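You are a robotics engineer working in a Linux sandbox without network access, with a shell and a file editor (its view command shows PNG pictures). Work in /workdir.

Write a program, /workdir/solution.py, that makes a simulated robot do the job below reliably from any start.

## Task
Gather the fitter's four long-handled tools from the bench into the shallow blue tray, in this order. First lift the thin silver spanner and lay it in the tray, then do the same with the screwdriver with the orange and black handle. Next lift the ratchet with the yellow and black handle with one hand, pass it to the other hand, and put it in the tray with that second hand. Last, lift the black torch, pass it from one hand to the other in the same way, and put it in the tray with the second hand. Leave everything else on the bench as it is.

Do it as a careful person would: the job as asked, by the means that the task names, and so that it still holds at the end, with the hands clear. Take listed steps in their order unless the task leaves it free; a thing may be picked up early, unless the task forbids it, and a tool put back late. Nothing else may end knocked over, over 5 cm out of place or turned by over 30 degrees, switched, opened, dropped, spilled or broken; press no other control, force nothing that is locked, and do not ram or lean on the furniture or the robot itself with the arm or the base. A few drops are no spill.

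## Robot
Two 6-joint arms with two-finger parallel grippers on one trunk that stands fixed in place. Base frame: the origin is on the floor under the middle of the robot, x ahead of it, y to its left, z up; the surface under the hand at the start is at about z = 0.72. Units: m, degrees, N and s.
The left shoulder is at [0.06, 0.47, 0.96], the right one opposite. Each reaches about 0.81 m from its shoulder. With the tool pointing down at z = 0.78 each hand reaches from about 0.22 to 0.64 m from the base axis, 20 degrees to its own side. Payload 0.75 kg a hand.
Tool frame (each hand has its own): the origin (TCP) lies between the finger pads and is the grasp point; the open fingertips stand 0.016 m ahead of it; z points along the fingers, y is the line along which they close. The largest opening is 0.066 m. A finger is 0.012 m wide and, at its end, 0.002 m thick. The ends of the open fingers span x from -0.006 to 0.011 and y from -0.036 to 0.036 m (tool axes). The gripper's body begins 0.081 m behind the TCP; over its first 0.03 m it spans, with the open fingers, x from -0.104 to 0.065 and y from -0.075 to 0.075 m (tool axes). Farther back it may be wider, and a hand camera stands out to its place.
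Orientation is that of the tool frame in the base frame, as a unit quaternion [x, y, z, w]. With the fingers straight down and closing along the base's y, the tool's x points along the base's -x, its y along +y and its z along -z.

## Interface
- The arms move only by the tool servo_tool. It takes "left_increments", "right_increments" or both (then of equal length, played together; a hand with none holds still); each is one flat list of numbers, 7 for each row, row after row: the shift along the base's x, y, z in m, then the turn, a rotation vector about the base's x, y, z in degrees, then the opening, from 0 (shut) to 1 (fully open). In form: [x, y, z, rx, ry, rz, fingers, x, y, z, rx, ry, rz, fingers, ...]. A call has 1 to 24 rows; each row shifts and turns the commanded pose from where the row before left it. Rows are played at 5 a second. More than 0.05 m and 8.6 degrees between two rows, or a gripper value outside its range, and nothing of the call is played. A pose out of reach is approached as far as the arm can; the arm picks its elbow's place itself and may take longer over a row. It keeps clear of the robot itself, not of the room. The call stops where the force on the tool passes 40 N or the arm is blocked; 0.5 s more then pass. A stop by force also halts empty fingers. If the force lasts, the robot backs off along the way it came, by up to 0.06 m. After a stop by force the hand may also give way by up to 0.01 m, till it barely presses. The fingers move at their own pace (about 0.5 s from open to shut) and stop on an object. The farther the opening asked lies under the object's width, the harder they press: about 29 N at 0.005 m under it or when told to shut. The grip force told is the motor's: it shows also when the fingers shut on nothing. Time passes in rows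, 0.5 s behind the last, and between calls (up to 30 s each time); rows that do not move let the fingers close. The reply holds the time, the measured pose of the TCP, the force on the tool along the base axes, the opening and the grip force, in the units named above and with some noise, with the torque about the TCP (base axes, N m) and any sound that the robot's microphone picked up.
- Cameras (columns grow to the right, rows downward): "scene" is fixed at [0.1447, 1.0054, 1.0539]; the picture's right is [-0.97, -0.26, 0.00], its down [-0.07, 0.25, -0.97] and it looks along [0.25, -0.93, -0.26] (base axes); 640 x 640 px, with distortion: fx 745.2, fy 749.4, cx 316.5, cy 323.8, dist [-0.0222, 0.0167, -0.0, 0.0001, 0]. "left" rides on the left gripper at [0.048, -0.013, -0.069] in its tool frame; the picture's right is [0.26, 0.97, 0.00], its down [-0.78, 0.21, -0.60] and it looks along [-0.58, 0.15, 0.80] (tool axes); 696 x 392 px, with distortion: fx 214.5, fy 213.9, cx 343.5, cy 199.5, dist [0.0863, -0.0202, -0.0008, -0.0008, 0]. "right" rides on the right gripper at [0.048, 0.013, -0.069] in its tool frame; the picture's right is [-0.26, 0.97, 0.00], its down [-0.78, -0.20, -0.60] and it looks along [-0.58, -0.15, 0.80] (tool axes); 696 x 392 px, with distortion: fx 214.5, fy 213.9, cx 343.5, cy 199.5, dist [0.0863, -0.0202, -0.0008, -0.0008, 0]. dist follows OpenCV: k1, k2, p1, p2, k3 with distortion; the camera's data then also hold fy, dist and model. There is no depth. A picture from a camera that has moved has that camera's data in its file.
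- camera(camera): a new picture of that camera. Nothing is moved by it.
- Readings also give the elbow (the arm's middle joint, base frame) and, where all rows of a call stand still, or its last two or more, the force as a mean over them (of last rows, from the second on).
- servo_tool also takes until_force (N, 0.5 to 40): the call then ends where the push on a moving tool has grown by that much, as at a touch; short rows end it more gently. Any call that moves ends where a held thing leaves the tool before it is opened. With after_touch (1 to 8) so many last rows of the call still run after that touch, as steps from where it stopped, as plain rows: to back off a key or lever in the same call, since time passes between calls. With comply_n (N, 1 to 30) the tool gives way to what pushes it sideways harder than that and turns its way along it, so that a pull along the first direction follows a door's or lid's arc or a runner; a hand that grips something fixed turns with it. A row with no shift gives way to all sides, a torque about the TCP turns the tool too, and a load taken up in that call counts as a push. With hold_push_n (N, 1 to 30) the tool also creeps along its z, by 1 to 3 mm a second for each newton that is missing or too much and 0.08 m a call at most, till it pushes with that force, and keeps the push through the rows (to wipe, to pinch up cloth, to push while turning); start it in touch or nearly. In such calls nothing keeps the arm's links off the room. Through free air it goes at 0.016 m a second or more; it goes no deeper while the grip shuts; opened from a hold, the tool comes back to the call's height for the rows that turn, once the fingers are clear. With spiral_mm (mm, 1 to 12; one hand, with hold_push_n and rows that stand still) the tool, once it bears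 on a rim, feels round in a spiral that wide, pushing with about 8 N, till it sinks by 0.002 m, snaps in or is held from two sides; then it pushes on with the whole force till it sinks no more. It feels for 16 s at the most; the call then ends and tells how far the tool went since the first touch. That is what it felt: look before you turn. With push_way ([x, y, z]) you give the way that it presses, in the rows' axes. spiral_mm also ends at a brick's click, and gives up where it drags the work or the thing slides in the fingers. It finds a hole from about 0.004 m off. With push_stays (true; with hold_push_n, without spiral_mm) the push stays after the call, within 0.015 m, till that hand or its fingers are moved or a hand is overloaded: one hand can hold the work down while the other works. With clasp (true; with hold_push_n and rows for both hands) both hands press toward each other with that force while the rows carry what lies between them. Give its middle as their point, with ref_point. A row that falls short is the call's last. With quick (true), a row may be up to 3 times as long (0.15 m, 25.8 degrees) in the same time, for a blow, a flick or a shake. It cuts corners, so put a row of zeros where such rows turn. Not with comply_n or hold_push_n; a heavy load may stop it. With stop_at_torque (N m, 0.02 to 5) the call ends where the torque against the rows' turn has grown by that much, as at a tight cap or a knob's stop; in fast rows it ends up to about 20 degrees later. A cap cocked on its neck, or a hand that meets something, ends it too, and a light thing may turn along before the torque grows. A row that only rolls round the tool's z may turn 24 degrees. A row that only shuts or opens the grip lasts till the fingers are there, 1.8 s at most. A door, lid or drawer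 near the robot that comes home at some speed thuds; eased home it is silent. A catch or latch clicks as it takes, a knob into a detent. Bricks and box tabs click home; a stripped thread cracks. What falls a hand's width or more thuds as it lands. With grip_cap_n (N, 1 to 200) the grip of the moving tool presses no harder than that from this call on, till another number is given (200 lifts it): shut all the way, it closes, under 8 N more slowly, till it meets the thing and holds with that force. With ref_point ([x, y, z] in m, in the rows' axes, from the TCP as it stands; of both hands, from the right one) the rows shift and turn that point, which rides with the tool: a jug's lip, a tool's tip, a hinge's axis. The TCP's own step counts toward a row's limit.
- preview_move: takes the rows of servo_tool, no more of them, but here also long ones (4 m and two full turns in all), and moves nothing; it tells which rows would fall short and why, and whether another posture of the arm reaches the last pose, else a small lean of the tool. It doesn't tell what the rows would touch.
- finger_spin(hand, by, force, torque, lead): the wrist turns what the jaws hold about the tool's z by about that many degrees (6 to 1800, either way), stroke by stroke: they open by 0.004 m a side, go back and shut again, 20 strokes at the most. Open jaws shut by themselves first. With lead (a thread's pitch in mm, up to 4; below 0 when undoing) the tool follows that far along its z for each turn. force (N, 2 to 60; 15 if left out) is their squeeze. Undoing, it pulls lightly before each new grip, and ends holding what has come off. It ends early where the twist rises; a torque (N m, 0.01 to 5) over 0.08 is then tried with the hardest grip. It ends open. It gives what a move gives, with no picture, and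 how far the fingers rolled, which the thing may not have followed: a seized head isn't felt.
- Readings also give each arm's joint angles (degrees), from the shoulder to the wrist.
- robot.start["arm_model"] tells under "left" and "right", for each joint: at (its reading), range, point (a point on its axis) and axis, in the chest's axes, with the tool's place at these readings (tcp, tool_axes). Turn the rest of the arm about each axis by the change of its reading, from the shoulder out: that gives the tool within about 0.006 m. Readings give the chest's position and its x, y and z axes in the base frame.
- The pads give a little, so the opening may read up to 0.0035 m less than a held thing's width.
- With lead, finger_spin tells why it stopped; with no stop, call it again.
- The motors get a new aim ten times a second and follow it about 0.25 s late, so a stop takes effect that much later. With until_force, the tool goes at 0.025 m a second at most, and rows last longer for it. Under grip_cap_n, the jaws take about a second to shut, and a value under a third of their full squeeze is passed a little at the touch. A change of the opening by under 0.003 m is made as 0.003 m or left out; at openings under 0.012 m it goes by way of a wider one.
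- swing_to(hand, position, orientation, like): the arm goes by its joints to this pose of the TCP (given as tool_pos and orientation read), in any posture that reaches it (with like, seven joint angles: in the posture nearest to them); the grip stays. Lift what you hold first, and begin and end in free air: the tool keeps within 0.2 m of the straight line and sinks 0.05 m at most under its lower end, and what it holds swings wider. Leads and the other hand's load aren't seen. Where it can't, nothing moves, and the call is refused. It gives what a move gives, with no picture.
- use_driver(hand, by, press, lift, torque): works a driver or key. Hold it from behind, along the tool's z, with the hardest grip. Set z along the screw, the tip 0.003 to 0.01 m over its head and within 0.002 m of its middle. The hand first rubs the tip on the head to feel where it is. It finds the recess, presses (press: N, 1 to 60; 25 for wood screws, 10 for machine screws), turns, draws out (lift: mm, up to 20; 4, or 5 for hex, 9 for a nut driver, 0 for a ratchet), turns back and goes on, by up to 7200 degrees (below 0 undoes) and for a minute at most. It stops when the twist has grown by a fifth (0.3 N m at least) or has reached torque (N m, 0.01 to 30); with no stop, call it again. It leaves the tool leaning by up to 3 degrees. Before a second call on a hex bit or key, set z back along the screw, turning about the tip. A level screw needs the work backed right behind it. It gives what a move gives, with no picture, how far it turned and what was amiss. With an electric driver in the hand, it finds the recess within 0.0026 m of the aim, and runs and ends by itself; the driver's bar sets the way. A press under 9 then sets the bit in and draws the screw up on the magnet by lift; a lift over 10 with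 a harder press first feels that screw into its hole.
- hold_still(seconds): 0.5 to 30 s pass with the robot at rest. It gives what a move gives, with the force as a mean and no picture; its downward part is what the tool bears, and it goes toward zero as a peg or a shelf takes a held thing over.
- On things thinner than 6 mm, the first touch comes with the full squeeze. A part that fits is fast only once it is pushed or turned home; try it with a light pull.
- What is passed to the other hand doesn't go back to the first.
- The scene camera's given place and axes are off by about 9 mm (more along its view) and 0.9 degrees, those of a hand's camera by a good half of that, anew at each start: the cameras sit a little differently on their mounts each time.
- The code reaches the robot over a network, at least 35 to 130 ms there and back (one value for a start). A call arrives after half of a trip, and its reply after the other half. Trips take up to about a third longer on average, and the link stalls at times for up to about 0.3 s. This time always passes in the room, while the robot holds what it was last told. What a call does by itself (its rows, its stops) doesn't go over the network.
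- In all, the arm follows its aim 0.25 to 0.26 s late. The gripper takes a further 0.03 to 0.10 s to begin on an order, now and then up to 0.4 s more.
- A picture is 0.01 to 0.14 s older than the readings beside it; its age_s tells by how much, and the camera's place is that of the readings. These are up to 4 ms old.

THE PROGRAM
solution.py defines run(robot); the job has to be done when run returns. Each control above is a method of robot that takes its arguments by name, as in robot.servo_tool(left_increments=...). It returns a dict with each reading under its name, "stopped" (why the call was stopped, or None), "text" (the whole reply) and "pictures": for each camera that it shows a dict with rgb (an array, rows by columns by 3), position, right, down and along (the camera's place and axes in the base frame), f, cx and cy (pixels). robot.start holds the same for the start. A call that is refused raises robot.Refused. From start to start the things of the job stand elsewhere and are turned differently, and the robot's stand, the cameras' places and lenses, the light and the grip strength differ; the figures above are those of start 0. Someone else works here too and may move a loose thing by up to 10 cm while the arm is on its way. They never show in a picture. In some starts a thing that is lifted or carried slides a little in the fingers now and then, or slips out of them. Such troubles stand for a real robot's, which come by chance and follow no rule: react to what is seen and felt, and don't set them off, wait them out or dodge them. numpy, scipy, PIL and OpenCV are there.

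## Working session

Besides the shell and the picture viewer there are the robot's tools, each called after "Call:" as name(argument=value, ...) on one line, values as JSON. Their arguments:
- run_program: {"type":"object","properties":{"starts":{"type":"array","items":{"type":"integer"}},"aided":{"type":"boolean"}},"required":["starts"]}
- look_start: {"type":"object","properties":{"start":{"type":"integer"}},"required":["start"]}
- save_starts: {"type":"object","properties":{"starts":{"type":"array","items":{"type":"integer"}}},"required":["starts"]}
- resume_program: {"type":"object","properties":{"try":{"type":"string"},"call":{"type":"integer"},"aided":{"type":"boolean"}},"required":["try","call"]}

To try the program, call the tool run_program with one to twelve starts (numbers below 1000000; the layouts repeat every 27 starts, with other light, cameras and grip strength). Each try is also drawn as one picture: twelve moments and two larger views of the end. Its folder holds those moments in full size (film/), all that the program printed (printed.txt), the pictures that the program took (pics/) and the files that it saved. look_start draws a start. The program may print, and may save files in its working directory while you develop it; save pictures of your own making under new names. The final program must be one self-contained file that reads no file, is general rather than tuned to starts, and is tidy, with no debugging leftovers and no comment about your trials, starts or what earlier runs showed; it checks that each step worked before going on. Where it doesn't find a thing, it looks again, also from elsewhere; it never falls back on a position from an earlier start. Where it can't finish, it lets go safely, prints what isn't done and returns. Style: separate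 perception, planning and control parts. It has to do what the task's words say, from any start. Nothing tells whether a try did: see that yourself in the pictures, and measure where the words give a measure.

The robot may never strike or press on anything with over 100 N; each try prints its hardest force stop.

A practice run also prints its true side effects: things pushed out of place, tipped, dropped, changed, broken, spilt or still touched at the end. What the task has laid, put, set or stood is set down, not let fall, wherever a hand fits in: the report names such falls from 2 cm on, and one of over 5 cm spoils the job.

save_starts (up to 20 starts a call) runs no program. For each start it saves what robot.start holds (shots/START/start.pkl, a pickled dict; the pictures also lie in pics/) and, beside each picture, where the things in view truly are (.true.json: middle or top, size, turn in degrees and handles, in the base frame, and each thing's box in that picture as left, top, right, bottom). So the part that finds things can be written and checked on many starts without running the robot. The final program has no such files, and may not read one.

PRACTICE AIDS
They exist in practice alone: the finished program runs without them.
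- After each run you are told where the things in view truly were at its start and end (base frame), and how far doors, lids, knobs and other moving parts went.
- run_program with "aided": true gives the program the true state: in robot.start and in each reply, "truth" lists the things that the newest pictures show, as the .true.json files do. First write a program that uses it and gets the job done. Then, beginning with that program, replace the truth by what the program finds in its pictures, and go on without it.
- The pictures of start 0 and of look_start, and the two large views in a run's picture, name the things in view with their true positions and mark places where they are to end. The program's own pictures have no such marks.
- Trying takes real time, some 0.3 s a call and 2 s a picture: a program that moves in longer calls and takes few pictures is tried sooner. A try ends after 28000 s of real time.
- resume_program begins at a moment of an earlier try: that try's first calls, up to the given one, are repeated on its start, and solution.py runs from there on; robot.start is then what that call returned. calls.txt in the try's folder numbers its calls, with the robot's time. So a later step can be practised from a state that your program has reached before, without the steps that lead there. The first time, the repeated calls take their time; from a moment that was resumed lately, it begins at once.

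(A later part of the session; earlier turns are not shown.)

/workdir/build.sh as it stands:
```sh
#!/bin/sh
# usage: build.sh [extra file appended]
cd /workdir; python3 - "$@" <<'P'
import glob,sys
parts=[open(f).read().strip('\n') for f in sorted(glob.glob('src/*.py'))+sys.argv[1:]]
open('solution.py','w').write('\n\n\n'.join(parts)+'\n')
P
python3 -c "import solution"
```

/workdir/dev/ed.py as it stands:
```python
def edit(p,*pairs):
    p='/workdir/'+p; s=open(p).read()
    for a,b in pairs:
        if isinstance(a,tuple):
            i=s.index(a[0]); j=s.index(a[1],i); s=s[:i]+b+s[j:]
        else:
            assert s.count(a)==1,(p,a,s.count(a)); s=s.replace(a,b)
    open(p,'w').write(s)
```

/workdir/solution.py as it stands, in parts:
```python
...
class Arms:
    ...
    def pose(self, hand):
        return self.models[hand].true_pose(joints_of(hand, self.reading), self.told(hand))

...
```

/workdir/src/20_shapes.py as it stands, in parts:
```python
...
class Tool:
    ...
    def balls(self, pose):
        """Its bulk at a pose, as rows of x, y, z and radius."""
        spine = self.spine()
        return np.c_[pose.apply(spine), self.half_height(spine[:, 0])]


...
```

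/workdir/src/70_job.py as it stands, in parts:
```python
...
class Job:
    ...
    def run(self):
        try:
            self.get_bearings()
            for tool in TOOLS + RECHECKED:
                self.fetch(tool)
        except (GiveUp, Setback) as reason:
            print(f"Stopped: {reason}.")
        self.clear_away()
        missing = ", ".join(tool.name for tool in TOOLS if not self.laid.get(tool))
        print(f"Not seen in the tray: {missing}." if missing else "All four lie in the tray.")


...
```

```bash
cd /workdir/dev && python3 - <<'P'
from ed import edit
edit('src/70_job.py',
("""        except (GiveUp, Setback) as reason:
            print(f"Stopped: {reason}.")
""","""        except Exception as reason:     # whatever ends the job, the hands must still let go
            print(f"Stopped: {reason}.")
"""))
edit('src/20_shapes.py',('"""Its bulk at a pose, as rows of x, y, z and radius."""','"""Its bulk at a pose."""'))
P
cd /workdir && ./build.sh && awk 'length>100' solution.py; python3 -m pyflakes solution.py 2>&1 | head; grep -n "truth\|open(\|pickle\|spy" solution.py; wc -l solution.py
```

```text
python3.13: No module named pyflakes
2184 solution.py
```

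```bash
cd /workdir && cat src/30_perception.py
```

```text
# ======================================================================================
# Perception
# ======================================================================================

class ArmModel:
    """How one arm and its camera truly stand, given what their readings say."""

    def __init__(self, hand, start):
        self.hand = hand
        told = start["arm_model"][hand]
        chest = Pose(start["chest position"], np.transpose(start["chest axes"]))
        tcp = chest @ Pose(told["tcp"], np.transpose(told["tool_axes"]))
        self.told_mount = tcp.inv() @ camera_pose(start["pictures"][hand])
        self.mount = self.shifted_mount = self.told_mount
        self.lens = Lens.of(start["pictures"][hand])
        self.offsets = np.zeros(6)
        self.white = np.full(3, 128, np.float32)

    def true_pose(self, joints, told):
        return forward(self.hand, joints + self.offsets) @ forward(self.hand, joints).inv() @ told

    def told_pose(self, true):
        joints = inverse(self.hand, true)
        return forward(self.hand, joints - self.offsets) @ forward(self.hand, joints).inv() @ true


def camera_pose(picture):
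    u, _, v = np.linalg.svd(np.transpose([picture["right"], picture["down"], picture["along"]]))
    return Pose(picture["position"], u @ v)


@dataclass(frozen=True)
class Lens:
    focal: tuple
    centre: tuple
    distortion: tuple
    size: tuple

    @classmethod
    def of(cls, picture):
        return cls((picture["f"], picture.get("fy", picture["f"])), (picture["cx"], picture["cy"]),
                   tuple(picture.get("dist", np.zeros(5))), picture["rgb"].shape[1::-1])

    def project(self, points):
        """Pixels of points given in the camera's frame; far off the picture if out of view."""
        flat = points[..., :2] / np.maximum(points[..., 2:], 1e-4)
        x, y = flat[..., 0], flat[..., 1]
        r2 = np.minimum(x * x + y * y, 3.2)
        k1, k2, p1, p2, k3 = self.distortion
        radial = 1 + r2 * (k1 + r2 * (k2 + r2 * k3))
        flat = np.clip(flat, -4, 4)
        x, y = flat[..., 0], flat[..., 1]
        bent = np.stack([x * radial + 2 * p1 * x * y + p2 * (r2 + 2 * x * x),
                         y * radial + 2 * p2 * x * y + p1 * (r2 + 2 * y * y)], -1)
        return np.where(points[..., 2:] > 1e-3, bent * self.focal + self.centre, -1000.0)

    def rays(self, pixels):
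        (fx, fy), (cx, cy) = self.focal, self.centre
        flat = cv2.undistortPointsIter(
            np.array(pixels, float).reshape(-1, 1, 2),
            np.array([[fx, 0, cx], [0, fy, cy], [0, 0, 1]]), np.array(self.distortion),
            None, None, (cv2.TERM_CRITERIA_COUNT, 12, 0)).reshape(np.shape(pixels))
        return np.concatenate([flat, np.ones_like(flat[..., :1])], -1)

    @cached_property
    def all_rays(self):
        pixels = lattice(np.arange(self.size[1]), np.arange(self.size[0]))[..., ::-1]
        return self.rays(pixels).astype(np.float32)


def sample(image, pixels, outside=np.nan):
    """Bilinear values of an image at an array of pixels."""
    flat = pixels.reshape(-1, 2).astype(np.float32)
    padded = np.pad(flat, ((0, -len(flat) % 1024), (0, 0))).reshape(-1, 1024, 2)
    values = cv2.remap(image, padded, None, cv2.INTER_LINEAR, borderValue=float(outside))
    return values.ravel()[:len(flat)].reshape(pixels.shape[:-1])


def blur(image, sigma):
    return cv2.GaussianBlur(image, (0, 0), sigma)


def grow(mask, radius):
    disc = cv2.getStructuringElement(cv2.MORPH_ELLIPSE, (2 * radius + 1,) * 2)
    return cv2.dilate(mask.astype(np.uint8), disc) > 0


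def in_zone(points, zone):
    (x0, x1), (y0, y1) = zone
    x, y = points[..., 0], points[..., 1]
    return (x > x0) & (x < x1) & (y > y0) & (y < y1)


class View:
    """One picture of a hand's camera, with where it was taken from."""

    def __init__(self, picture, model, joints, opening):
        self.rgb = picture["rgb"]
        self.model, self.lens, self.joints, self.opening = model, model.lens, joints, opening
        self.told_hand = camera_pose(picture) @ model.told_mount.inv()
        self.covered = np.zeros(self.rgb.shape[:2], bool)

    @property
    def hand(self):
        return self.model.true_pose(self.joints, self.told_hand)

    @property
    def camera(self):
        return self.hand @ self.model.mount

    def pixels(self, points):
        return self.lens.project(self.camera.local(points))

    def level_points(self, rays, height):
        """Where rays (in the camera's frame) meet the level plane at this height."""
        camera = self.camera
        rays = rays @ camera.R.T.astype(np.float32)
        return camera.p + rays * ((height - camera.p[2]) / np.minimum(rays[..., 2:], -1e-3))

    def ground(self, height):
        return self.level_points(self.lens.all_rays, height)

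    def without(self, balls):
        """This view with balls (such as the parts of a known thing) blanked out."""
        rays = unit(self.lens.all_rays[::2, ::2])
        mask = np.zeros(rays.shape[:2], bool)
        for centre, radius in zip(self.camera.local(balls[:, :3]), balls[:, 3]):
            distance = np.linalg.norm(centre)
            limit = np.sqrt(max(1 - (radius / distance)**2, 0))
            mask |= rays @ (centre / distance).astype(np.float32) > limit
        view = copy.copy(self)
        view.covered = self.covered | (cv2.resize(mask.astype(np.uint8), self.lens.size) > 0)
        return view

    @cached_property
    def fingers(self):
        mount = self.model.mount
        rays = self.lens.all_rays[::2, ::2] @ mount.R.T.astype(np.float32)
        mask = np.zeros(rays.shape[:2], bool)
        for side in (-1, 1):
            normals, offsets = finger_planes(self.opening, side, margin=0.001)
            rate = rays @ normals.T.astype(np.float32)
            reach = (offsets - normals @ mount.p) / np.where(rate == 0, 1e-9, rate)
            enter = np.where(rate < 0, reach, 0).max(-1)
            mask |= enter < np.where(rate >= 0, reach, np.inf).min(-1)
        return grow(cv2.resize(mask.astype(np.uint8), self.lens.size), 2)

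    @property
    def stand(self):
        """Where the picture shows the robot's own stand."""
        return np.any([self.ground(height)[..., 0] < STAND_FRONT for height in STAND_HEIGHTS], 0)

    @cached_property
    def white(self):
        """The grey bench's colour in this picture, or in the last one that showed enough of it."""
        smooth = blur(self.rgb.astype(np.float32), 0.8)
        pixels = smooth[in_zone(self.ground(BENCH), MID_ZONE) & ~self.fingers]
        pixels = pixels[np.ptp(pixels, axis=1) < 0.25 * pixels.max(1)]
        if len(pixels) > 4000:
            lit = pixels[:, 1] >= 0.55 * np.percentile(pixels[:, 1], 85)
            self.model.white = np.median(pixels[lit], axis=0)
        return self.model.white

    def colour(self):
        """The picture scaled so that the bench is about (1, 1, 1)."""
        return blur(self.rgb.astype(np.float32), 0.8) / self.white + 0.02

    @cached_property
    def looks(self):
        """For each kind of surface, how much each pixel looks like it (0 to 255)."""
        red, green, blue = cv2.split(self.colour())
        bright = np.maximum(np.maximum(red, green), blue)
        warm = ramp((red - blue) / (red + blue + 0.15), 0.1, 0.32)
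        hue = (red - green) / np.maximum(red - blue, 0.05)
        tray = (ramp((blue - green) / (blue + green + 0.1), 0.07, 0.17)
                * ramp((green - red) / np.maximum(blue - green, 0.02), 1.0, 0.65))
        log = np.log(bright + 0.1)
        edges = blur(cv2.magnitude(cv2.Sobel(log, -1, 1, 0), cv2.Sobel(log, -1, 0, 1)) / 8, 1.0)
        grain = np.percentile(edges[~self.fingers], 30)
        edges = np.maximum(edges - 1.5 * grain, 0)
        edges = edges / (edges + np.float32(0.02))
        dark = ramp(log, 0.2, -1.1) * (1 - warm) * (1 - tray)
        floor = ramp(blur((2 * green - red - blue) / (red + green + blue), 2), 0.025, 0.06)
        looks = {
            "warm": warm, "blue": tray, "dark": dark, "steel": edges * (1 - warm) * (1 - tray),
            "yellow": warm * ramp(hue, 0.5, 0.35), "orange": warm * ramp(hue, 0.42, 0.58),
            "vivid": ramp((red - blue) / (red + blue + 0.15), 0.3, 0.45) * ramp(red, 0.7, 1.0),
            "bench": np.maximum((1 - floor) * ramp(dark, 0.7, 0.4), tray),
            "bare": np.maximum(ramp(np.abs(red - blue), 0.2, 0.12) * ramp(edges, 0.5, 0.4)
                               * ramp(np.abs(np.log(bright)), 0.6, 0.4), tray),
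            "busy": np.max([ramp(edges, 0.2, 0.7), ramp(dark, 0.4, 0.7), warm, floor / 2], 0)}
        return {kind: np.rint(255 * values).astype(np.uint8) for kind, values in looks.items()}

    def unmasked(self, kind):
        return self.looks[kind] / np.float32(255)

    @lru_cache(maxsize=32)
    def look(self, kind):
        """One of the looks, with NaN where the fingers or a known thing are in the way."""
        return np.where(self.fingers | self.covered, np.float32("nan"), self.unmasked(kind))

    @lru_cache(maxsize=4)
    def log_colour(self):
        return cv2.split(np.log(self.colour() + 0.1))


# ---- Searching the bench from above -----------------------------------------------------

def mosaic(views, kind, points):
    """A look at these points, averaged over the views (nearer ones count more)."""
    total, weight = np.zeros(points.shape[:-1]), np.zeros(points.shape[:-1])
    for view in views:
        values = sample(view.look(kind), view.pixels(points))
        nearness = np.isfinite(values) / ((points - view.camera.p)**2).sum(-1)**2
        total += np.nan_to_num(values) * nearness
        weight += nearness
    return np.where(weight > 0, total / np.maximum(weight, 1e-9), np.nan).astype(np.float32)


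def sweep(parts, cell, yaws):
    """Tries a pattern at every cell and yaw; returns each cell's best score and its yaw.

    A part is a map and some points; the score is the product of the maps' means at the points.
    """
    pad = int(max(np.linalg.norm(points[:, :2], axis=1).max() for _, points in parts) / cell) + 2
    rows, columns = parts[0][0].shape
    maps = [np.pad(values, pad, mode="edge") for values, _ in parts]
    best, best_yaw = np.zeros((rows, columns), np.float32), np.zeros((rows, columns))
    for yaw in yaws:
        score = 1
        for values, (_, points) in zip(maps, parts):
            offsets = np.rint(points[:, :2] @ rot_z(yaw)[:2, :2].T / cell).astype(int) + pad
            score = score * sum(values[i:i + rows, j:j + columns] for i, j in offsets) / len(points)
        best_yaw[score > best] = yaw
        best = np.maximum(best, score)
    return best, best_yaw


def level_grid(zone, cell, height):
    (x0, x1), (y0, y1) = zone
    return lattice(np.arange(x0, x1, cell), np.arange(y0, y1, cell), [height])[:, :, 0]


def zone_around(point, radius, limits):
    middle = np.clip(point[:2], *np.transpose(limits))
    return [np.clip([at - radius, at + radius], *limit) for at, limit in zip(middle, limits)]


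def find_bench(views):
    """The part of the work zone that the bench takes up."""
    grid = level_grid(WORK_ZONE, 0.01, BENCH)
    grey = np.nan_to_num(mosaic(views, "bench", grid), nan=0.5)
    zone = []
    for axis, places in enumerate((grid[:, 0, 0], grid[0, :, 1])):
        gain = np.r_[0, np.cumsum(np.median(grey, axis=1 - axis) - 0.9)]
        first, last = np.unravel_index(np.triu(gain - gain[:, None]).argmax(), (len(gain),) * 2)
        zone.append((places[first] - 0.01, places[last - 1] + 0.01))
    return zone


def votes(views, maps, points):
    """The sum of the views' maps at these points, and how many of the views see each point."""
    values = np.array([sample(own + 0 * view.look("bare"), view.pixels(points))
                       for own, view in zip(maps, views)])
    return np.nansum(values, 0), np.isfinite(values).sum(0)


def columns(spots, top):
    """Balls that fill the air from the bench up to a height, over these spots."""
    spots = np.unique(np.rint(spots[:, :2] / 0.02), axis=0) * 0.02
    return np.reshape([[x, y, BENCH + height, 0.018] for x, y in spots
                       for height in np.arange(top - 0.012, 0, -0.025)], (-1, 4))


def find_posts(views, zone, known):
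    """Balls round the things that stand in a zone of the bench, apart from the known balls.

    A thing stands where no view sees bare bench through the air just above a spot.  It counts
    as a bottle if it is broad or has a vivid top at a bottle's height, else as low.
    """
    grid = level_grid(zone, 0.005, BENCH)
    bare = [cv2.erode(view.unmasked("bare"), np.ones((3, 3))) for view in views]
    vivid = [cv2.dilate(view.unmasked("vivid"), np.ones((5, 5))) for view in views]
    low, tops = grid[..., 0] > zone[0][0] + 0.04, False
    for height in (0.005, 0.02, 0.035, 0.05):
        clear, seen = votes(views, bare, grid + UP * height)
        low &= (clear < 0.25 * seen) & (seen >= 2)
    for height in (0.165, 0.175, 0.185):
        bright, seen = votes(views, vivid, grid + UP * height)
        tops |= (bright > 1.5) & (bright > 0.5 * seen)
    for ball in known:
        low &= np.linalg.norm(grid[..., :2] - ball[:2], axis=-1) > ball[3] + 0.028
    low = ndimage.binary_opening(low, np.ones((3, 3)))
    tops &= grow(low, 5)
    middles = ~grow(~low, 6)
    labels, count = ndimage.label(grow(tops, 4))
    for middle in ndimage.center_of_mass(tops, labels, range(1, count + 1)):
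        middles[tuple(np.rint(middle).astype(int))] = True
    tall = grow(middles, 6) | tops | (low & grow(tops, 6))
    return np.r_[columns(grid[low & ~tall], LOW_POST), columns(grid[tall], TALL_POST)]


# ---- The tray -----------------------------------------------------------------------------

def search_tray(views):
    """The tray's rough pose, or None if too little blue is seen."""
    cell = 0.005
    grid = level_grid(WORK_ZONE, cell, BENCH + TRAY_RIM / 2)
    blue = mosaic(views, "blue", grid)
    inside = lattice(np.linspace(-1, 1, 13), np.linspace(-1, 1, 7)).reshape(-1, 2)
    outside = inside[np.abs(inside).max(1) == 1] * (TRAY_HALF + 0.01)
    score, yaw = sweep([(np.nan_to_num(blue, nan=0.3), inside * (TRAY_HALF - 0.005)),
                        (1 - np.nan_to_num(blue, nan=0.2), outside)],
                       cell, np.arange(0, 180, 4) * DEG)
    best = np.unravel_index(score.argmax(), score.shape)
    return Pose([*grid[best][:2], BENCH], rot_z(yaw[best])) if score[best] > 0.35 else None


def tray_outline(view, tray):
    """Rays (in the camera's frame) to the outer edge of the blue that lies near the tray."""
    near = tray_distance(tray.local(view.ground(BENCH + TRAY_RIM / 2))) < 0.06
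    hidden = view.fingers | view.covered | view.stand
    mask = ((view.unmasked("blue") > 0.5) & near & ~hidden).astype(np.uint8)
    mask = cv2.morphologyEx(mask, cv2.MORPH_OPEN, np.ones((3, 3), np.uint8))
    contours = [c[:, 0] for c in cv2.findContours(mask, cv2.RETR_EXTERNAL, cv2.CHAIN_APPROX_NONE)[0]
                if cv2.contourArea(c) > 120]
    if not contours:
        return np.zeros((0, 3))
    pixels = np.concatenate(contours)
    straight = (view.lens.rays(pixels)[:, :2] * view.lens.focal).astype(np.float32)
    hull = cv2.convexHull(straight)
    outer = np.array([cv2.pointPolygonTest(hull, (float(x), float(y)), True) < 2.5
                      for x, y in straight])
    blocked = grow(np.pad((hidden | ~near)[1:-1, 1:-1], 1, constant_values=True), 4)
    pixels = pixels[outer & ~blocked[pixels[:, 1], pixels[:, 0]]]
    if len(pixels) < 10:
        return np.zeros((0, 3))
    smooth = blur(mask.astype(np.float32), 2)
    normals = -unit(np.stack([cv2.Sobel(smooth, -1, *order)[pixels[:, 1], pixels[:, 0]]
                              for order in ((1, 0), (0, 1))], -1))
    steps = np.linspace(-3, 3, 25)
    blueness = view.colour() @ np.float32([-0.5, -0.5, 1])
    profile = sample(blueness, pixels[:, None] + steps[:, None] * normals[:, None], 0)
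    fall = np.maximum(profile[:, :-2] - profile[:, 2:], 0)**3 + 1e-12
    offset = fall @ steps[1:-1] / fall.sum(1)
    return view.lens.rays(pixels + offset[:, None] * normals)


def outline_misfit(rays, camera, tray, focal):
    """By how many pixels rays miss the outline of the tray (rim or foot, whichever shows)."""
    seen_from = tray.inv() @ camera
    rays = rays @ seen_from.R.T
    misses = []
    for height, inset in ((TRAY_RIM, 0.0), (0.0, 0.002)):
        depth = (height - seen_from.p[2]) / np.minimum(rays[:, 2], -0.02)
        misses.append(tray_distance(seen_from.p + depth[:, None] * rays, inset) * focal / depth)
    return np.minimum(*misses)


def robust_fit(misfit, prior):
    """Least squares that sheds outliers step by step; prior holds each unknown's spread."""
    x, weights = np.zeros(len(prior)), 1.0
    for scale in (20, 5, 2, 1, 0.7):
        fit = optimize.least_squares(
            lambda x: np.r_[misfit(x) * weights / max(scale / 2, 1), x / prior], x,
            x_scale=prior, max_nfev=8)
        x = fit.x
        weights = 1 / (1 + (misfit(x) / (2 * scale))**2)
    jacobian = fit.jac[:-len(prior)]
    return x, jacobian.T @ jacobian, np.abs(misfit(x)) < 1.5


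def fit_tray(views, tray):
    """The tray's pose refined from its outline, or None if the outline doesn't settle it."""
    seen = [(rays, view) for view in views if len(rays := tray_outline(view, tray))]
    if not seen:
        return None

    def placed(x):
        return tray.nudged(np.array([x[0], x[1], 0, 0, 0, x[2]]))

    def misfit(x):
        return np.concatenate([outline_misfit(rays, view.camera, placed(x), view.lens.focal[0]) / 2
                               for rays, view in seen])

    x, _, good = robust_fit(misfit, np.array([0.02, 0.02, 0.2]))
    matched = placed(x).local(np.concatenate(
        [view.level_points(rays, BENCH + TRAY_RIM / 2) for rays, view in seen])[good])
    bearings = np.arctan2(*(matched[:, :2] / TRAY_HALF).T)
    covered = len(np.unique(np.floor(bearings / (10 * DEG)))) / 36
    return placed(x) if good.mean() > 0.6 and covered > 0.45 else None


def tray_sighting(view, tray):
    """The camera's pose in the tray's frame and its weight matrix, or None."""
    rays, camera = tray_outline(view, tray), view.camera
    if len(rays) < 150:
        return None
    x, information, good = robust_fit(
        lambda x: outline_misfit(rays, camera.nudged(x), tray, view.lens.focal[0]),
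        np.array([0.03] * 3 + [0.1] * 3))
    if good.mean() < 0.7:
        return None
    play = np.diag([0.001] * 3 + [0.25 * DEG] * 3)**2
    covariance = np.linalg.inv(information / 4 + np.eye(6)) + play
    return tray.inv() @ camera.nudged(x), np.linalg.cholesky(np.linalg.inv(covariance)).T


# ---- Calibration --------------------------------------------------------------------------

def locate_fingertips(views):
    """Moves the camera's mount so that the fingertips appear where these views show them.

    The views share one opening.
    """
    model, lens = views[0].model, views[0].lens
    brightest = np.max([blur(view.rgb.max(2).astype(np.float32), 0.7) for view in views], axis=0)
    log = np.log(brightest + 8)
    edges = np.array([fingertip_edges(views[0].opening, side) for side in (-1, 1)])

    def contrast(shifts, width):
        pixels = lens.project((edges - model.told_mount.p - shifts[:, None, None, None])
                              @ model.told_mount.R)
        normals = unit(pixels[..., -1:, :] - pixels[..., :1, :])[..., ::-1] * [1, -1]
        outward = pixels.mean(-2, keepdims=True) - pixels.mean((-2, -3), keepdims=True)
        normals *= np.sign((normals * outward).sum(-1, keepdims=True))
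        step = sample(log, pixels + width * normals, 0) - sample(log, pixels - width * normals, 0)
        return np.tanh(step).mean((1, 2, 3))

    shift = np.zeros(3)
    for span, width in ((0.014, 5.0), (0.005, 2.5), (0.002, 1.2), (0.0008, 1.0)):
        shifts = shift + lattice(*[np.linspace(-span, span, 13)] * 3).reshape(-1, 3)
        scores = contrast(shifts, width)
        shift = shifts[np.argsort(scores)[-8:]].mean(0)
    model.mount = model.shifted_mount = model.told_mount.shifted(shift)
    for view in views:
        view.__dict__.pop("fingers", None)


def calibrate(models, views, tray):
    """Fits the joint offsets and the cameras' tilts to where the views show the tray.

    Returns the tray's pose and, for each hand, how many of its views agree with the fit.
    """
    sightings = [(view, *seen) for view in views if (seen := tray_sighting(view, tray))]
    spread_of_arm = np.r_[np.array([1.2, 0.9, 0.9, 2.2, 2.2, 2.2, 0.4, 0.4, 0.4]) * DEG,
                          0.0007, 0.0004, 0.0012]
    spread = np.r_[spread_of_arm, spread_of_arm, 0.05, 0.05, 0.2]
    tips = Pose([0.002, 0, FINGERTIP])

    def adopt(x):
        for model, own in zip(models.values(), (x[:12], x[12:24])):
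            model.offsets = own[:6]
            tilt = Pose(own[9:], rotation(own[6:9]))
            model.mount = tips @ tilt @ tips.inv() @ model.shifted_mount
        return tray.nudged(np.array([x[24], x[25], 0, 0, 0, x[26]]))

    def misfits(x):
        placed = adopt(x)
        return np.reshape([weight @ view.camera.step_to(placed @ seen)
                           for view, seen, weight in sightings], (-1, 6))

    x = np.zeros(len(spread))
    for loss, limit in (("linear", np.inf), ("soft_l1", 3.0), ("soft_l1", 3.0)):
        x = optimize.least_squares(lambda x: np.r_[misfits(x).ravel(), x / spread], x,
                                   x_scale=spread, loss=loss, f_scale=2.5, max_nfev=10).x
        sightings = list(itertools.compress(sightings, (misfits(x)**2).mean(1) < limit**2))
    return adopt(x), {hand: sum(view.model.hand == hand for view, _, _ in sightings)
                      for hand in HANDS}
```

```bash
cd /workdir && cat src/50_planning.py
```

```text
# ======================================================================================
# Planning
# ======================================================================================

CARRY_HEIGHT = BENCH + 0.125
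EASY_STRETCH = 0.575
LONGEST_REACH = 0.705
HOPELESS = 40.0


def free_pose(x, y, z, hand, yaw=0.0, roll=0.0, pitch=0.0):
    """A hand pose given as for the left hand; the right hand's is its mirror image."""
    side = SIDE[hand]
    return Pose([x, side * y, z],
                rot_x(-side * roll) @ rot_z(side * yaw) @ rot_y(pitch) @ DOWNWARD)


def parking(hand):
    return free_pose(0.27, 0.40, 1.0, hand, yaw=-15 * DEG)


def hand_clearance(points, opening):
    """About how far points (in the hand's frame) are from the fingers and from the rest."""
    mirrored = np.c_[points[:, 0], np.abs(points[:, 1]), points[:, 2]]
    normals, offsets = finger_planes(opening, 1, margin=0.0)
    beyond = np.maximum(HAND_BOXES[:, 0] - points[:, None], points[:, None] - HAND_BOXES[:, 1])
    boxes = np.linalg.norm(np.maximum(beyond, 0), axis=-1) + np.minimum(beyond.max(-1), 0)
    return np.minimum((mirrored @ normals.T - offsets).max(1), boxes.min(1))


def lowest_fingertip(pose, opening):
    corners = lattice([-0.003, 0.008], np.array([-1, 1]) * (opening / 2 + 0.002), [FINGERTIP])
    return pose.apply(corners)[..., 2].min()


def excess(value, limit, scale):
    """A cost that grows with the square of how far values are over their limit."""
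    return (np.maximum(np.subtract(value, limit), 0) / scale)**2


def posture_cost(hand, pose):
    """Grows as the arm nears its full stretch or the ends of its joints, and steeply there."""
    joints = inverse(hand, pose)
    beyond = np.maximum(JOINT_RANGE[:, 0] - joints, joints - JOINT_RANGE[:, 1]) / DEG
    length = stretch(hand, pose)
    return ((excess(beyond, -14, 3) + excess(beyond, -1, 0.4)).sum() + 0.05 * joints[3]**2
            + excess(length, EASY_STRETCH, 0.015) + excess(length, 0.596, 0.0015))


@dataclass
class Load:
    """A tool in a hand."""
    hand: str
    tool: Tool
    in_hand: Pose


@dataclass
class Stance:
    """A pose of a hand and what speaks against it; at a tool, also the tool's place and grip."""
    cost: float
    pose: Pose = None
    place: Pose = None
    grip: Pose = None
    opening: float = 0.0


def by_cost(stances):
    return sorted(stances, key=lambda stance: stance.cost)


def cheapest(stances):
    return min(stances, key=lambda stance: stance.cost, default=Stance(np.inf))


def charged(stance, cost):
    return replace(stance, cost=stance.cost + cost)


class Surroundings:
    """What a hand and its load keep clear of, as balls: rows of x, y, z and radius.

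    Snags are poses that a hand has failed to get to; it prefers other ones.
    """

    def __init__(self, *groups, snags=()):
        self.balls, self.snags = np.concatenate([TRUNK, *groups]), snags

    def cost(self, hand, pose, opening, load=None):
        """How bad it is for the hand to be at this pose."""
        near = self.balls[np.linalg.norm(self.balls[:, :3] - pose.p, axis=1) < 0.36]
        overlaps = [BENCH + 0.02 - pose.apply(HAND_CORNERS)[:, 2].min()]
        if len(near):
            points = pose.local(near[:, :3])
            overlaps.append((near[:, 3] - hand_clearance(points, opening)).max())
            if load:
                along = load.in_hand.local(points)
                along[:, 0] = np.maximum(np.abs(along[:, 0]) - load.tool.half_length, 0)
                overlaps.append((near[:, 3] + 0.02 - np.linalg.norm(along, axis=1)).max())
        snagged = sum(np.less(pose.gap(snag), (0.07, 6 * DEG)).all() for snag in self.snags)
        return posture_cost(hand, pose) + excess(overlaps, 0, 0.005).sum() + 5 * snagged


# ---- Ways through free air ----------------------------------------------------------------

def way(hand, corners, turns):
    """Poses along straight legs, the hand turning as its joints would take it.

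    turns gives, for each corner, how much of the whole turn is done by then.
    """
    first, last = inverse(hand, corners[0]), inverse(hand, corners[-1])
    longest = max(EASY_STRETCH, stretch(hand, corners[0]), stretch(hand, corners[-1]))
    poses = []
    for start, end, before, after in zip(corners, corners[1:], turns, turns[1:]):
        sweep_angle = np.linalg.norm(last - first) * (after - before)
        count = int(max(np.linalg.norm(end.p - start.p) / 0.04, sweep_angle / (10 * DEG))) + 1
        for t in np.arange(1, count + 1) / count:
            joints = first + (last - first) * (before + t * (after - before))
            pose = Pose(start.p + t * (end.p - start.p), forward(hand, joints).R)
            too_far = max(stretch(hand, pose) - longest, 0)
            poses.append(pose.shifted(-unit(arm_line(hand, pose)) * too_far))
    return poses[:-1] + [corners[-1]]


def plan_route(hand, start, goal, surroundings, opening, load=None):
    """The straight way if it is clear, else the best way round or over."""
    def cost(poses):
        return max(surroundings.cost(hand, pose, opening, load) for pose in poses)

    best = way(hand, [start, goal], [0, 1])
    best_cost, enough = cost(best), cost([start, goal]) + 1
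    middle = (start.p + goal.p) / 2
    detours = [[middle + [dx, dy, dz]] for dz in (0, 0.06) for dx, dy in
               ((-0.05, 0), (0.05, 0), (-0.1, 0), (-0.05, 0.1), (-0.05, -0.1))]
    detours += [[np.r_[start.p[:2], z], np.r_[goal.p[:2], z]] for z in (0.93, 1.02)]
    for points in detours:
        for turns in ([0.5], [0], [1]) if len(points) == 1 else ([0, 1],):
            if best_cost <= enough:
                return best
            poses = way(hand, [start, *map(Pose, points), goal], [0, *turns, 1])
            if cost(poses) < best_cost - 0.5:
                best, best_cost = poses, cost(poses)
    return best


# ---- Views ----------------------------------------------------------------------------------

SURVEY_PLACES = ((0.42, 0.16, -15), (0.42, 0.32, -15), (0.42, 0.48, -15), (0.34, 0.6, -15),
                 (0.27, 0.46, -15), (0.27, 0.2, -15))
SECOND_SURVEY_PLACES = ((0.33, 0.16, 25), (0.4, 0.4, 25), (0.38, 0.62, 10), (0.24, 0.34, -50))
SURVEY_HEIGHT = BENCH + 0.33
TRAY_POSTURES = ((-50, 0), (50, 15), (170, 30), (0, 65), (-20, 35))
SPARE_TRAY_POSTURES = ((-90, 10), (10, 10), (120, 20))
LOOKOUT_POSTURES = ((-45, 20), (-20, 35), (-80, 30))


def hidden_by(balls, eye, points):
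    """For each point, whether one of the balls covers it as seen from the eye."""
    offsets = balls[:, :3] - eye
    along = offsets @ unit(points - eye).T
    return ((along > 0) & ((offsets**2).sum(1)[:, None] - along**2 < balls[:, 3:]**2)).any(0)


def plan_tray_views(model, tray, surroundings, postures, blocking=NO_BALLS, nearest=-0.1):
    """For each posture (yaw and roll), a pose from which a shut hand sees the tray well.

    The hand looks past the blocking balls, stays at least nearest to its own side of the
    middle, and stays high if it is far out.  Each pose comes with its shortcomings.
    """
    hand, lens = model.hand, model.lens
    outline = round_tray(tray, 0.0, 0.0, 0.0)[::3, :3]
    normals, offsets = finger_planes(0.0, 1, margin=0.003)

    def rated(pose):
        camera = pose @ model.mount
        pixels = lens.project(camera.local(outline))
        seen = ((pixels > 15) & (pixels < np.array(lens.size) - 15)).all(1)
        sight = model.mount.p + np.multiply.outer(np.arange(0.03, 0.11, 0.01),
                                                  unit(pose.local(outline) - model.mount.p))
        sight[..., 1] = np.abs(sight[..., 1])
        seen &= ((sight @ normals.T - offsets).max(-1) > 0).all(0)
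        seen &= ~hidden_by(blocking, camera.p, outline)
        return Stance(1.5 * (1 - seen.mean()) + np.linalg.norm(camera.p - tray.p), pose)

    places = [place for place in itertools.product(
        np.arange(0.26, 0.47, 0.05), np.arange(nearest, nearest + 0.41, 0.05), (0.89, 0.95, 1.01))
        if place[0] < 0.38 or place[2] > 1]
    stances = []
    for yaw, roll in postures:
        options = by_cost(rated(free_pose(*place, hand, yaw * DEG, roll * DEG, pitch * DEG))
                          for place in places for pitch in (0, 25))
        stances += itertools.islice(
            (option for option in options if surroundings.cost(hand, option.pose, 0.0) < 0.6), 1)
    return stances


def untwisted_yaw(hand, point):
    """The yaw of a hand that hangs over this point with its wrist unturned."""
    x, y, _ = SHOULDER[hand] - point
    return np.arctan2(y, x)


def lined_up(yaw, place):
    """The yaw nearest to this one that runs along a lying tool."""
    return yaw + (place.yaw - yaw + np.pi / 2) % np.pi - np.pi / 2


def plan_close_view(hand, place, yaw, surroundings):
    """A pose of about this yaw from which an open hand sees all of a lying tool."""
    upright = rot_z(yaw + np.pi) @ DOWNWARD
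    outward = unit((place.p - SHOULDER[hand]) * [1, 1, 0])
    options = []
    for lean, height, behind in itertools.product((0, 12, 24, 36), (0.115, 0.15, 0.19, 0.24),
                                                  (0.06, 0.09)):
        axes = rotation(np.cross(outward, UP) * lean * DEG) @ upright
        pose = Pose(place.p + axes @ [behind, 0, -height], axes)
        options.append(Stance(surroundings.cost(hand, pose, FULL_OPENING) + (lean / 20)**2
                              + 20 * height + 5 * behind, pose))
    return cheapest(options).pose


# ---- Grips and stances ----------------------------------------------------------------------

GRIP_DEPTH = 0.014
PITCHES = np.array([0, -12, 12, -24, 24]) * DEG
ROLLS = np.array([0, -8, 8, -16, 16, -24, 24, -32, 32, -38, 38, -44, 44]) * DEG


def grip_at(x, flipped, pitch):
    """The tool's pose in a hand that holds it at x."""
    axes = rot_y(pitch) @ rot_z(np.pi * flipped) @ DOWNWARD
    return Pose([x, 0, 0] - axes[:, 2] * (FINGERTIP - GRIP_DEPTH), axes).inv()


def grips_at(x):
    return [(grip_at(x, flipped, pitch), (pitch / (18 * DEG))**2)
            for pitch in PITCHES for flipped in (False, True)]


def grip_place(in_hand):
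    """Where along the tool the fingers hold it."""
    return in_hand.inv().p[0]


def centred(in_hand):
    """A tool's pose in the hand once the fingers have shut and lined it up between them."""
    along = unit(in_hand.R[:, 0] * [1, 0, 1])
    across = np.array([0, np.sign(in_hand.R[1, 1]), 0])
    return Pose(in_hand.p * [1, 0, 1], np.c_[along, across, np.cross(along, across)])


def holding(pose, in_hand, roll):
    return pose @ Pose(R=rot_x(roll)) @ in_hand.inv()


def best_stance(hand, tool, place, grip, play, surroundings, picking):
    """The best lean about a lying tool's axis, with the fingertips above what it lies on."""
    x = grip_place(grip)
    opening = min(2 * tool.half_width(x) + play, FULL_OPENING)
    floor = place.apply([x, 0, 0])[2] - tool.height - tool.slope * x + (0 if tool.flat else 0.002)
    best = Stance(np.inf)
    for roll in ROLLS[:1] if picking and tool.flat else ROLLS:
        cost = (roll / (20 * DEG))**2
        if cost > best.cost:
            break
        pose = holding(place, grip, roll)
        sunk = max(floor - lowest_fingertip(pose, opening), 0)
        if picking:
            pose = pose.shifted(pose.R[:, 2] * sunk / -abs(pose.R[2, 2]))
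            cost += 0 if tool.flat else (sunk / 0.005)**2 + HOPELESS * (sunk > 0.011)
        else:
            pose = pose.shifted(UP * sunk)
            cost += 0 if tool.flat else (sunk / 0.01)**2
        cost += surroundings.cost(hand, pose, opening)
        if cost < best.cost:
            best = Stance(cost, pose, place, grip, opening)
    return best


def plan_grasps(hand, tool, place, x, surroundings):
    """For each grip at x, the best stance to lift the tool by; narrow where room is short."""
    return [cheapest(charged(best_stance(hand, tool, place, grip, play, surroundings, True),
                             cost + narrowness)
                     for play, narrowness in ((0.026, 0), (0.018, 0.7), (0.011, 2.5)))
            for grip, cost in grips_at(x)]


def plan_rest(load, near, tray, surroundings):
    """A free place on the bench to put a held tool down, near a point."""
    stances = []
    for x, y, yaw in itertools.product((0.33, 0.38, 0.43), near[1] + np.arange(-0.3, 0.31, 0.06),
                                       np.arange(0, 360, 45) * DEG):
        place = load.tool.lying(x, y, yaw)
        body = load.tool.balls(place)
        gap = min(tray_distance(tray.local(body[:, :3])).min() - 0.02,
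                  (np.linalg.norm(body[:, None, :3] - surroundings.balls[:, :3], axis=-1)
                   - body[:, 3:] - surroundings.balls[:, 3]).min())
        stances.append(charged(
            best_stance(load.hand, load.tool, place, load.in_hand, 0.02, surroundings, False),
            excess(0.04, gap, 0.008) + 10 * np.linalg.norm(place.p[:2] - near[:2])))
    return cheapest(stances)


def plan_hands(tool, place, tray, second_hand):
    """Pairs of the hand that lifts a tool and the one that lays it down, the handiest first.

    second_hand is the hand that the tool has been passed to already, if any.
    """
    def effort(pair):
        farthest = max(reach(pair[0], place.p), reach(pair[1], tray.p))
        return max(farthest, 0.61) + 0.01 * (pair[0] != pair[1]) + (
            second_hand is not None and pair != (second_hand, second_hand))

    pairs = [(hand, OTHER[hand]) for hand in HANDS if tool.pass_grips]
    pairs += [(hand, hand) for hand in HANDS if not tool.must_pass or hand == second_hand]
    return sorted(pairs, key=effort)


def backed_off(pose, distance):
    return pose.shifted(-pose.R[:, 2] * distance)


def raised(hand, pose, height):
    """The pose taken up to this height, and drawn in if the arm can't reach it there."""
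    lifted = Pose([*pose.p[:2], max(height, pose.p[2])], pose.R)
    wrist = arm_line(hand, lifted)
    room = np.sqrt(0.594**2 - wrist[2]**2)
    return lifted.shifted(-unit(wrist * [1, 1, 0]) * max(np.hypot(*wrist[:2]) - room, 0))


# ---- The pass -------------------------------------------------------------------------------

PASS_HEIGHT = BENCH + 0.16
PASS_ROLL = 85 * DEG
PASS_APPROACH = 0.075
FINGER_GAP = 0.007


def facing(hand, pose, in_hand):
    """The hand's pose at a tool in the air, coming from its own side."""
    return holding(pose, in_hand, -SIDE[hand] * np.sign(pose.R[0, 0]) * PASS_ROLL)


def unrolled(pose):
    """The frame on the same axis whose y is level."""
    return Pose(pose.p, rot_z(pose.yaw) @ rot_y(-np.arcsin(pose.R[2, 0])))


def plan_pass(load, taking_grip, tray, surroundings, now):
    """Where the tool is to be while it is passed, and what speaks against that."""
    giver, taker = load.hand, OTHER[load.hand]
    joints = inverse(giver, now)

    def cost(pose):
        giving, taking = facing(giver, pose, load.in_hand), facing(taker, pose, taking_grip)
        over_tray = ramp(tray_distance(tray.local(pose.apply(load.tool.spine()))), 0.03, 0).mean()
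        return (surroundings.cost(giver, giving, 0.03, load)
                + surroundings.cost(taker, taking, FULL_OPENING)
                + surroundings.cost(taker, backed_off(taking, PASS_APPROACH), FULL_OPENING)
                + 0.1 * np.sum((inverse(giver, giving) - joints)**2) + 0.7 * over_tray
                + 5 * np.linalg.norm(giving.p - now.p) * (abs(now.R[2, 2]) < 0.3)
                + sum(ramp(reach(hand, pose.p), 0.55, 0.65) for hand in HANDS))

    turn = np.pi * (taking_grip.R[0, 0] > 0)
    middle = Pose([-(grip_place(load.in_hand) + grip_place(taking_grip)) / 2, 0, 0])
    poses = [Pose([x, y, PASS_HEIGHT], rot_z(yaw * DEG + turn)) @ middle
             for x, y, yaw in itertools.product((0.3, 0.33, 0.36, 0.39), (-0.06, 0.0, 0.06, 0.12),
                                                (0, -15, 15, -30, 30))]
    costs = [cost(pose) + (pose.R[1, 0] / 0.3)**2 + 10 * abs(pose.p[0] - 0.35) for pose in poses]
    return poses[np.argmin(costs)], min(costs)


def plan_overviews(taker, tool_pose, surroundings):
    """Poses from which the taking hand sees an offered tool against the bench, the best first."""
    options = []
    for lean, height, behind in itertools.product((10, 20, 30), (0.11, 0.14), (0.06, 0.085)):
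        axes = rot_x(-SIDE[taker] * lean * DEG) @ DOWNWARD
        pose = Pose(tool_pose.p + axes @ [behind, 0, -height], axes)
        options.append(Stance(surroundings.cost(taker, pose, FULL_OPENING) + lean / 20
                              + 20 * height + 5 * behind, pose))
    return [option.pose for option in by_cost(options)]


def plan_taking(taker, tool, pose, grip, giver_balls):
    """The grip nearest to the wished one that leaves room beside the giving hand, or None."""
    for shift in sorted(np.arange(-0.03, 0.031, 0.001), key=abs):
        moved = grip @ Pose([-shift, 0, 0])
        x, taking = grip_place(moved), facing(taker, pose, moved)
        gaps = [hand_clearance(backed_off(taking, back).local(giver_balls[:, :3]), opening)
                - giver_balls[:, 3]
                for back in (0, 0.03) for opening in (2 * tool.half_width(x) - 0.004, 0.045)]
        if np.min(gaps) > FINGER_GAP and tool.can_be_held_at(x):
            return moved
    return None


def leaves_room(giver, tool, grip):
    """Whether the other hand will fit on a tool that is held with this grip."""
    balls = hand_balls(facing(giver, Pose(), grip), 2 * tool.half_width(grip_place(grip)))
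    return plan_taking(OTHER[giver], tool, Pose(), grip_at(tool.pass_grips[1], False, 0.0),
                       padded(balls, 0.003)) is not None


# ---- Room in the tray -----------------------------------------------------------------------

STATIONS = np.arange(-0.125, 0.126, 0.005)
RELEASE_PLAY = 0.008


def footprint(tool, poses):
    """For poses in the tray's frame: the tool's two sides at each station along the tray."""
    spine = tool.spine(0.004)
    points = np.array([pose.apply(spine) for pose in poses])
    radius = tool.half_width(spine[:, 0]) - (0.002 if tool.flat else 0)
    here = np.abs(points[..., 0, None] - STATIONS) < 0.0051
    low = np.where(here, (points[..., 1] - radius)[..., None], np.inf).min(1)
    high = np.where(here, (points[..., 1] + radius)[..., None], -np.inf).max(1)
    return np.stack([low, high], 1).astype(np.float32)


def crowding(first, second):
    """The cost of each pair of footprints for lying too close."""
    with np.errstate(invalid="ignore"):
        gap = np.maximum((first[:, None, 0] - second[None, :, 1]).min(-1),
                         (second[None, :, 0] - first[:, None, 1]).min(-1))
    return (np.clip(0.007 - gap, 0, 0.03) / 0.004)**2


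class Berths:
    """The places that one tool could take in the tray, each with its own cost."""

    def __init__(self, tool, hand, x, tray, laid):
        self.tool = tool
        play = TRAY_HALF[0] - TRAY_WALL - tool.half_length - 0.009
        self.poses = [tool.lying(u, v, yaw, TRAY_FLOOR)
                      for u in (-play, 0.01 - play, 0, play - 0.01, play)
                      for v in np.arange(-0.051, 0.052, 0.003) for yaw in (0, np.pi)]
        self.body = footprint(tool, self.poses)
        grips = np.array([pose.apply([x, 0, 0]) for pose in self.poses])
        to_shoulder = tray.local(SHOULDER[hand])[:2] - grips[:, :2]
        distance = np.linalg.norm(to_shoulder, axis=1)
        too_far = np.maximum(distance - EASY_STRETCH, 0)
        lean = too_far * unit(to_shoulder)[:, 1]
        wedge = (tool.half_width(x) + 0.009
                 + 0.15 * np.maximum(np.stack([-lean, lean], 1), 0)) * [-1, 1]
        at_grip = np.abs(grips[:, :1] - STATIONS) < 0.016
        fingers = np.where(at_grip[:, None], (grips[:, 1:2] + wedge)[..., None],
                           np.array([[np.inf], [-np.inf]]))
        self.reach = np.stack([np.minimum(self.body[:, 0], fingers[:, 0]),
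                               np.maximum(self.body[:, 1], fingers[:, 1])], 1).astype(np.float32)
        inner = TRAY_HALF[1] - TRAY_WALL
        walls = np.array([[-1, -inner], [inner, 1]])[..., None]
        near_end = ramp(np.abs([pose.p[0] for pose in self.poses]), play - 0.01, play)
        self.cost = (crowding(self.reach, walls).sum(1) + 1.5 * near_end + (too_far / 0.07)**4
                     + excess(distance, LONGEST_REACH, 0.004))
        for other, pose in laid.items():
            self.cost += self.beside(other, footprint(other, [tray.inv() @ pose]))[:, 0]

    def beside(self, other, bodies):
        """The cost of each place against each of these footprints of a tool laid earlier."""
        return crowding(self.body if other.flat else self.reach, bodies)


def plan_places(berths, tray, count=8):
    """The best places for the first of these tools that leave room for the later ones."""
    chosen = np.arange(len(berths[0].poses))[:, None]
    totals = berths[0].cost
    for later in berths[1:]:
        table = totals[:, None] + later.cost
        for column, earlier in zip(chosen.T, berths):
            table = table + later.beside(earlier.tool, earlier.body).T[column]
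        kept = np.argsort(table, axis=None)[:6000]
        rows, columns = np.unravel_index(kept, table.shape)
        chosen, totals = np.c_[chosen[rows], columns], table[rows, columns]
    best = np.full(len(berths[0].poses), np.inf)
    np.minimum.at(best, chosen[:, 0], totals)
    return [(best[i], tray @ berths[0].poses[i]) for i in np.argsort(best)[:count]
            if np.isfinite(best[i])]


def plan_laying(hand, tool, grips, later, tray, laid, surroundings):
    """The best stance to lay a tool in the tray with one of these (grip, cost) pairs.

    later holds (tool, hand, grip place) for the tools that have to fit in afterwards.
    """
    queue = [(tool, hand, grip_place(grips[0][0])), *later]
    berths = [Berths(*entry, tray, laid) for entry in queue]
    return cheapest(
        charged(best_stance(hand, tool, place, grip, RELEASE_PLAY, surroundings, False),
                place_cost + grip_cost)
        for place_cost, place in plan_places(berths, tray) for grip, grip_cost in grips)
```

```bash
cd /workdir && python3 - <<'P'
import ast,re
s=open('solution.py').read(); t=ast.parse(s)
names=set()
for n in ast.walk(t):
    if isinstance(n,(ast.FunctionDef,ast.ClassDef)): names.add(n.name)
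for n in t.body:
    if isinstance(n,ast.Assign):
        for x in ast.walk(n.targets[0]):
            if isinstance(x,ast.Name): names.add(x.id)
    if isinstance(n,(ast.Import,ast.ImportFrom)):
        for a in n.names: names.add(a.asname or a.name)
print([n for n in names if len(re.findall(r'\b'+n+r'\b',s))<2])
P
cp solution.py dev/solution_v1.py; md5sum solution.py
```

```text
['__matmul__']
a2df731c607c6499be4f9f17dd30c68c  solution.py
```

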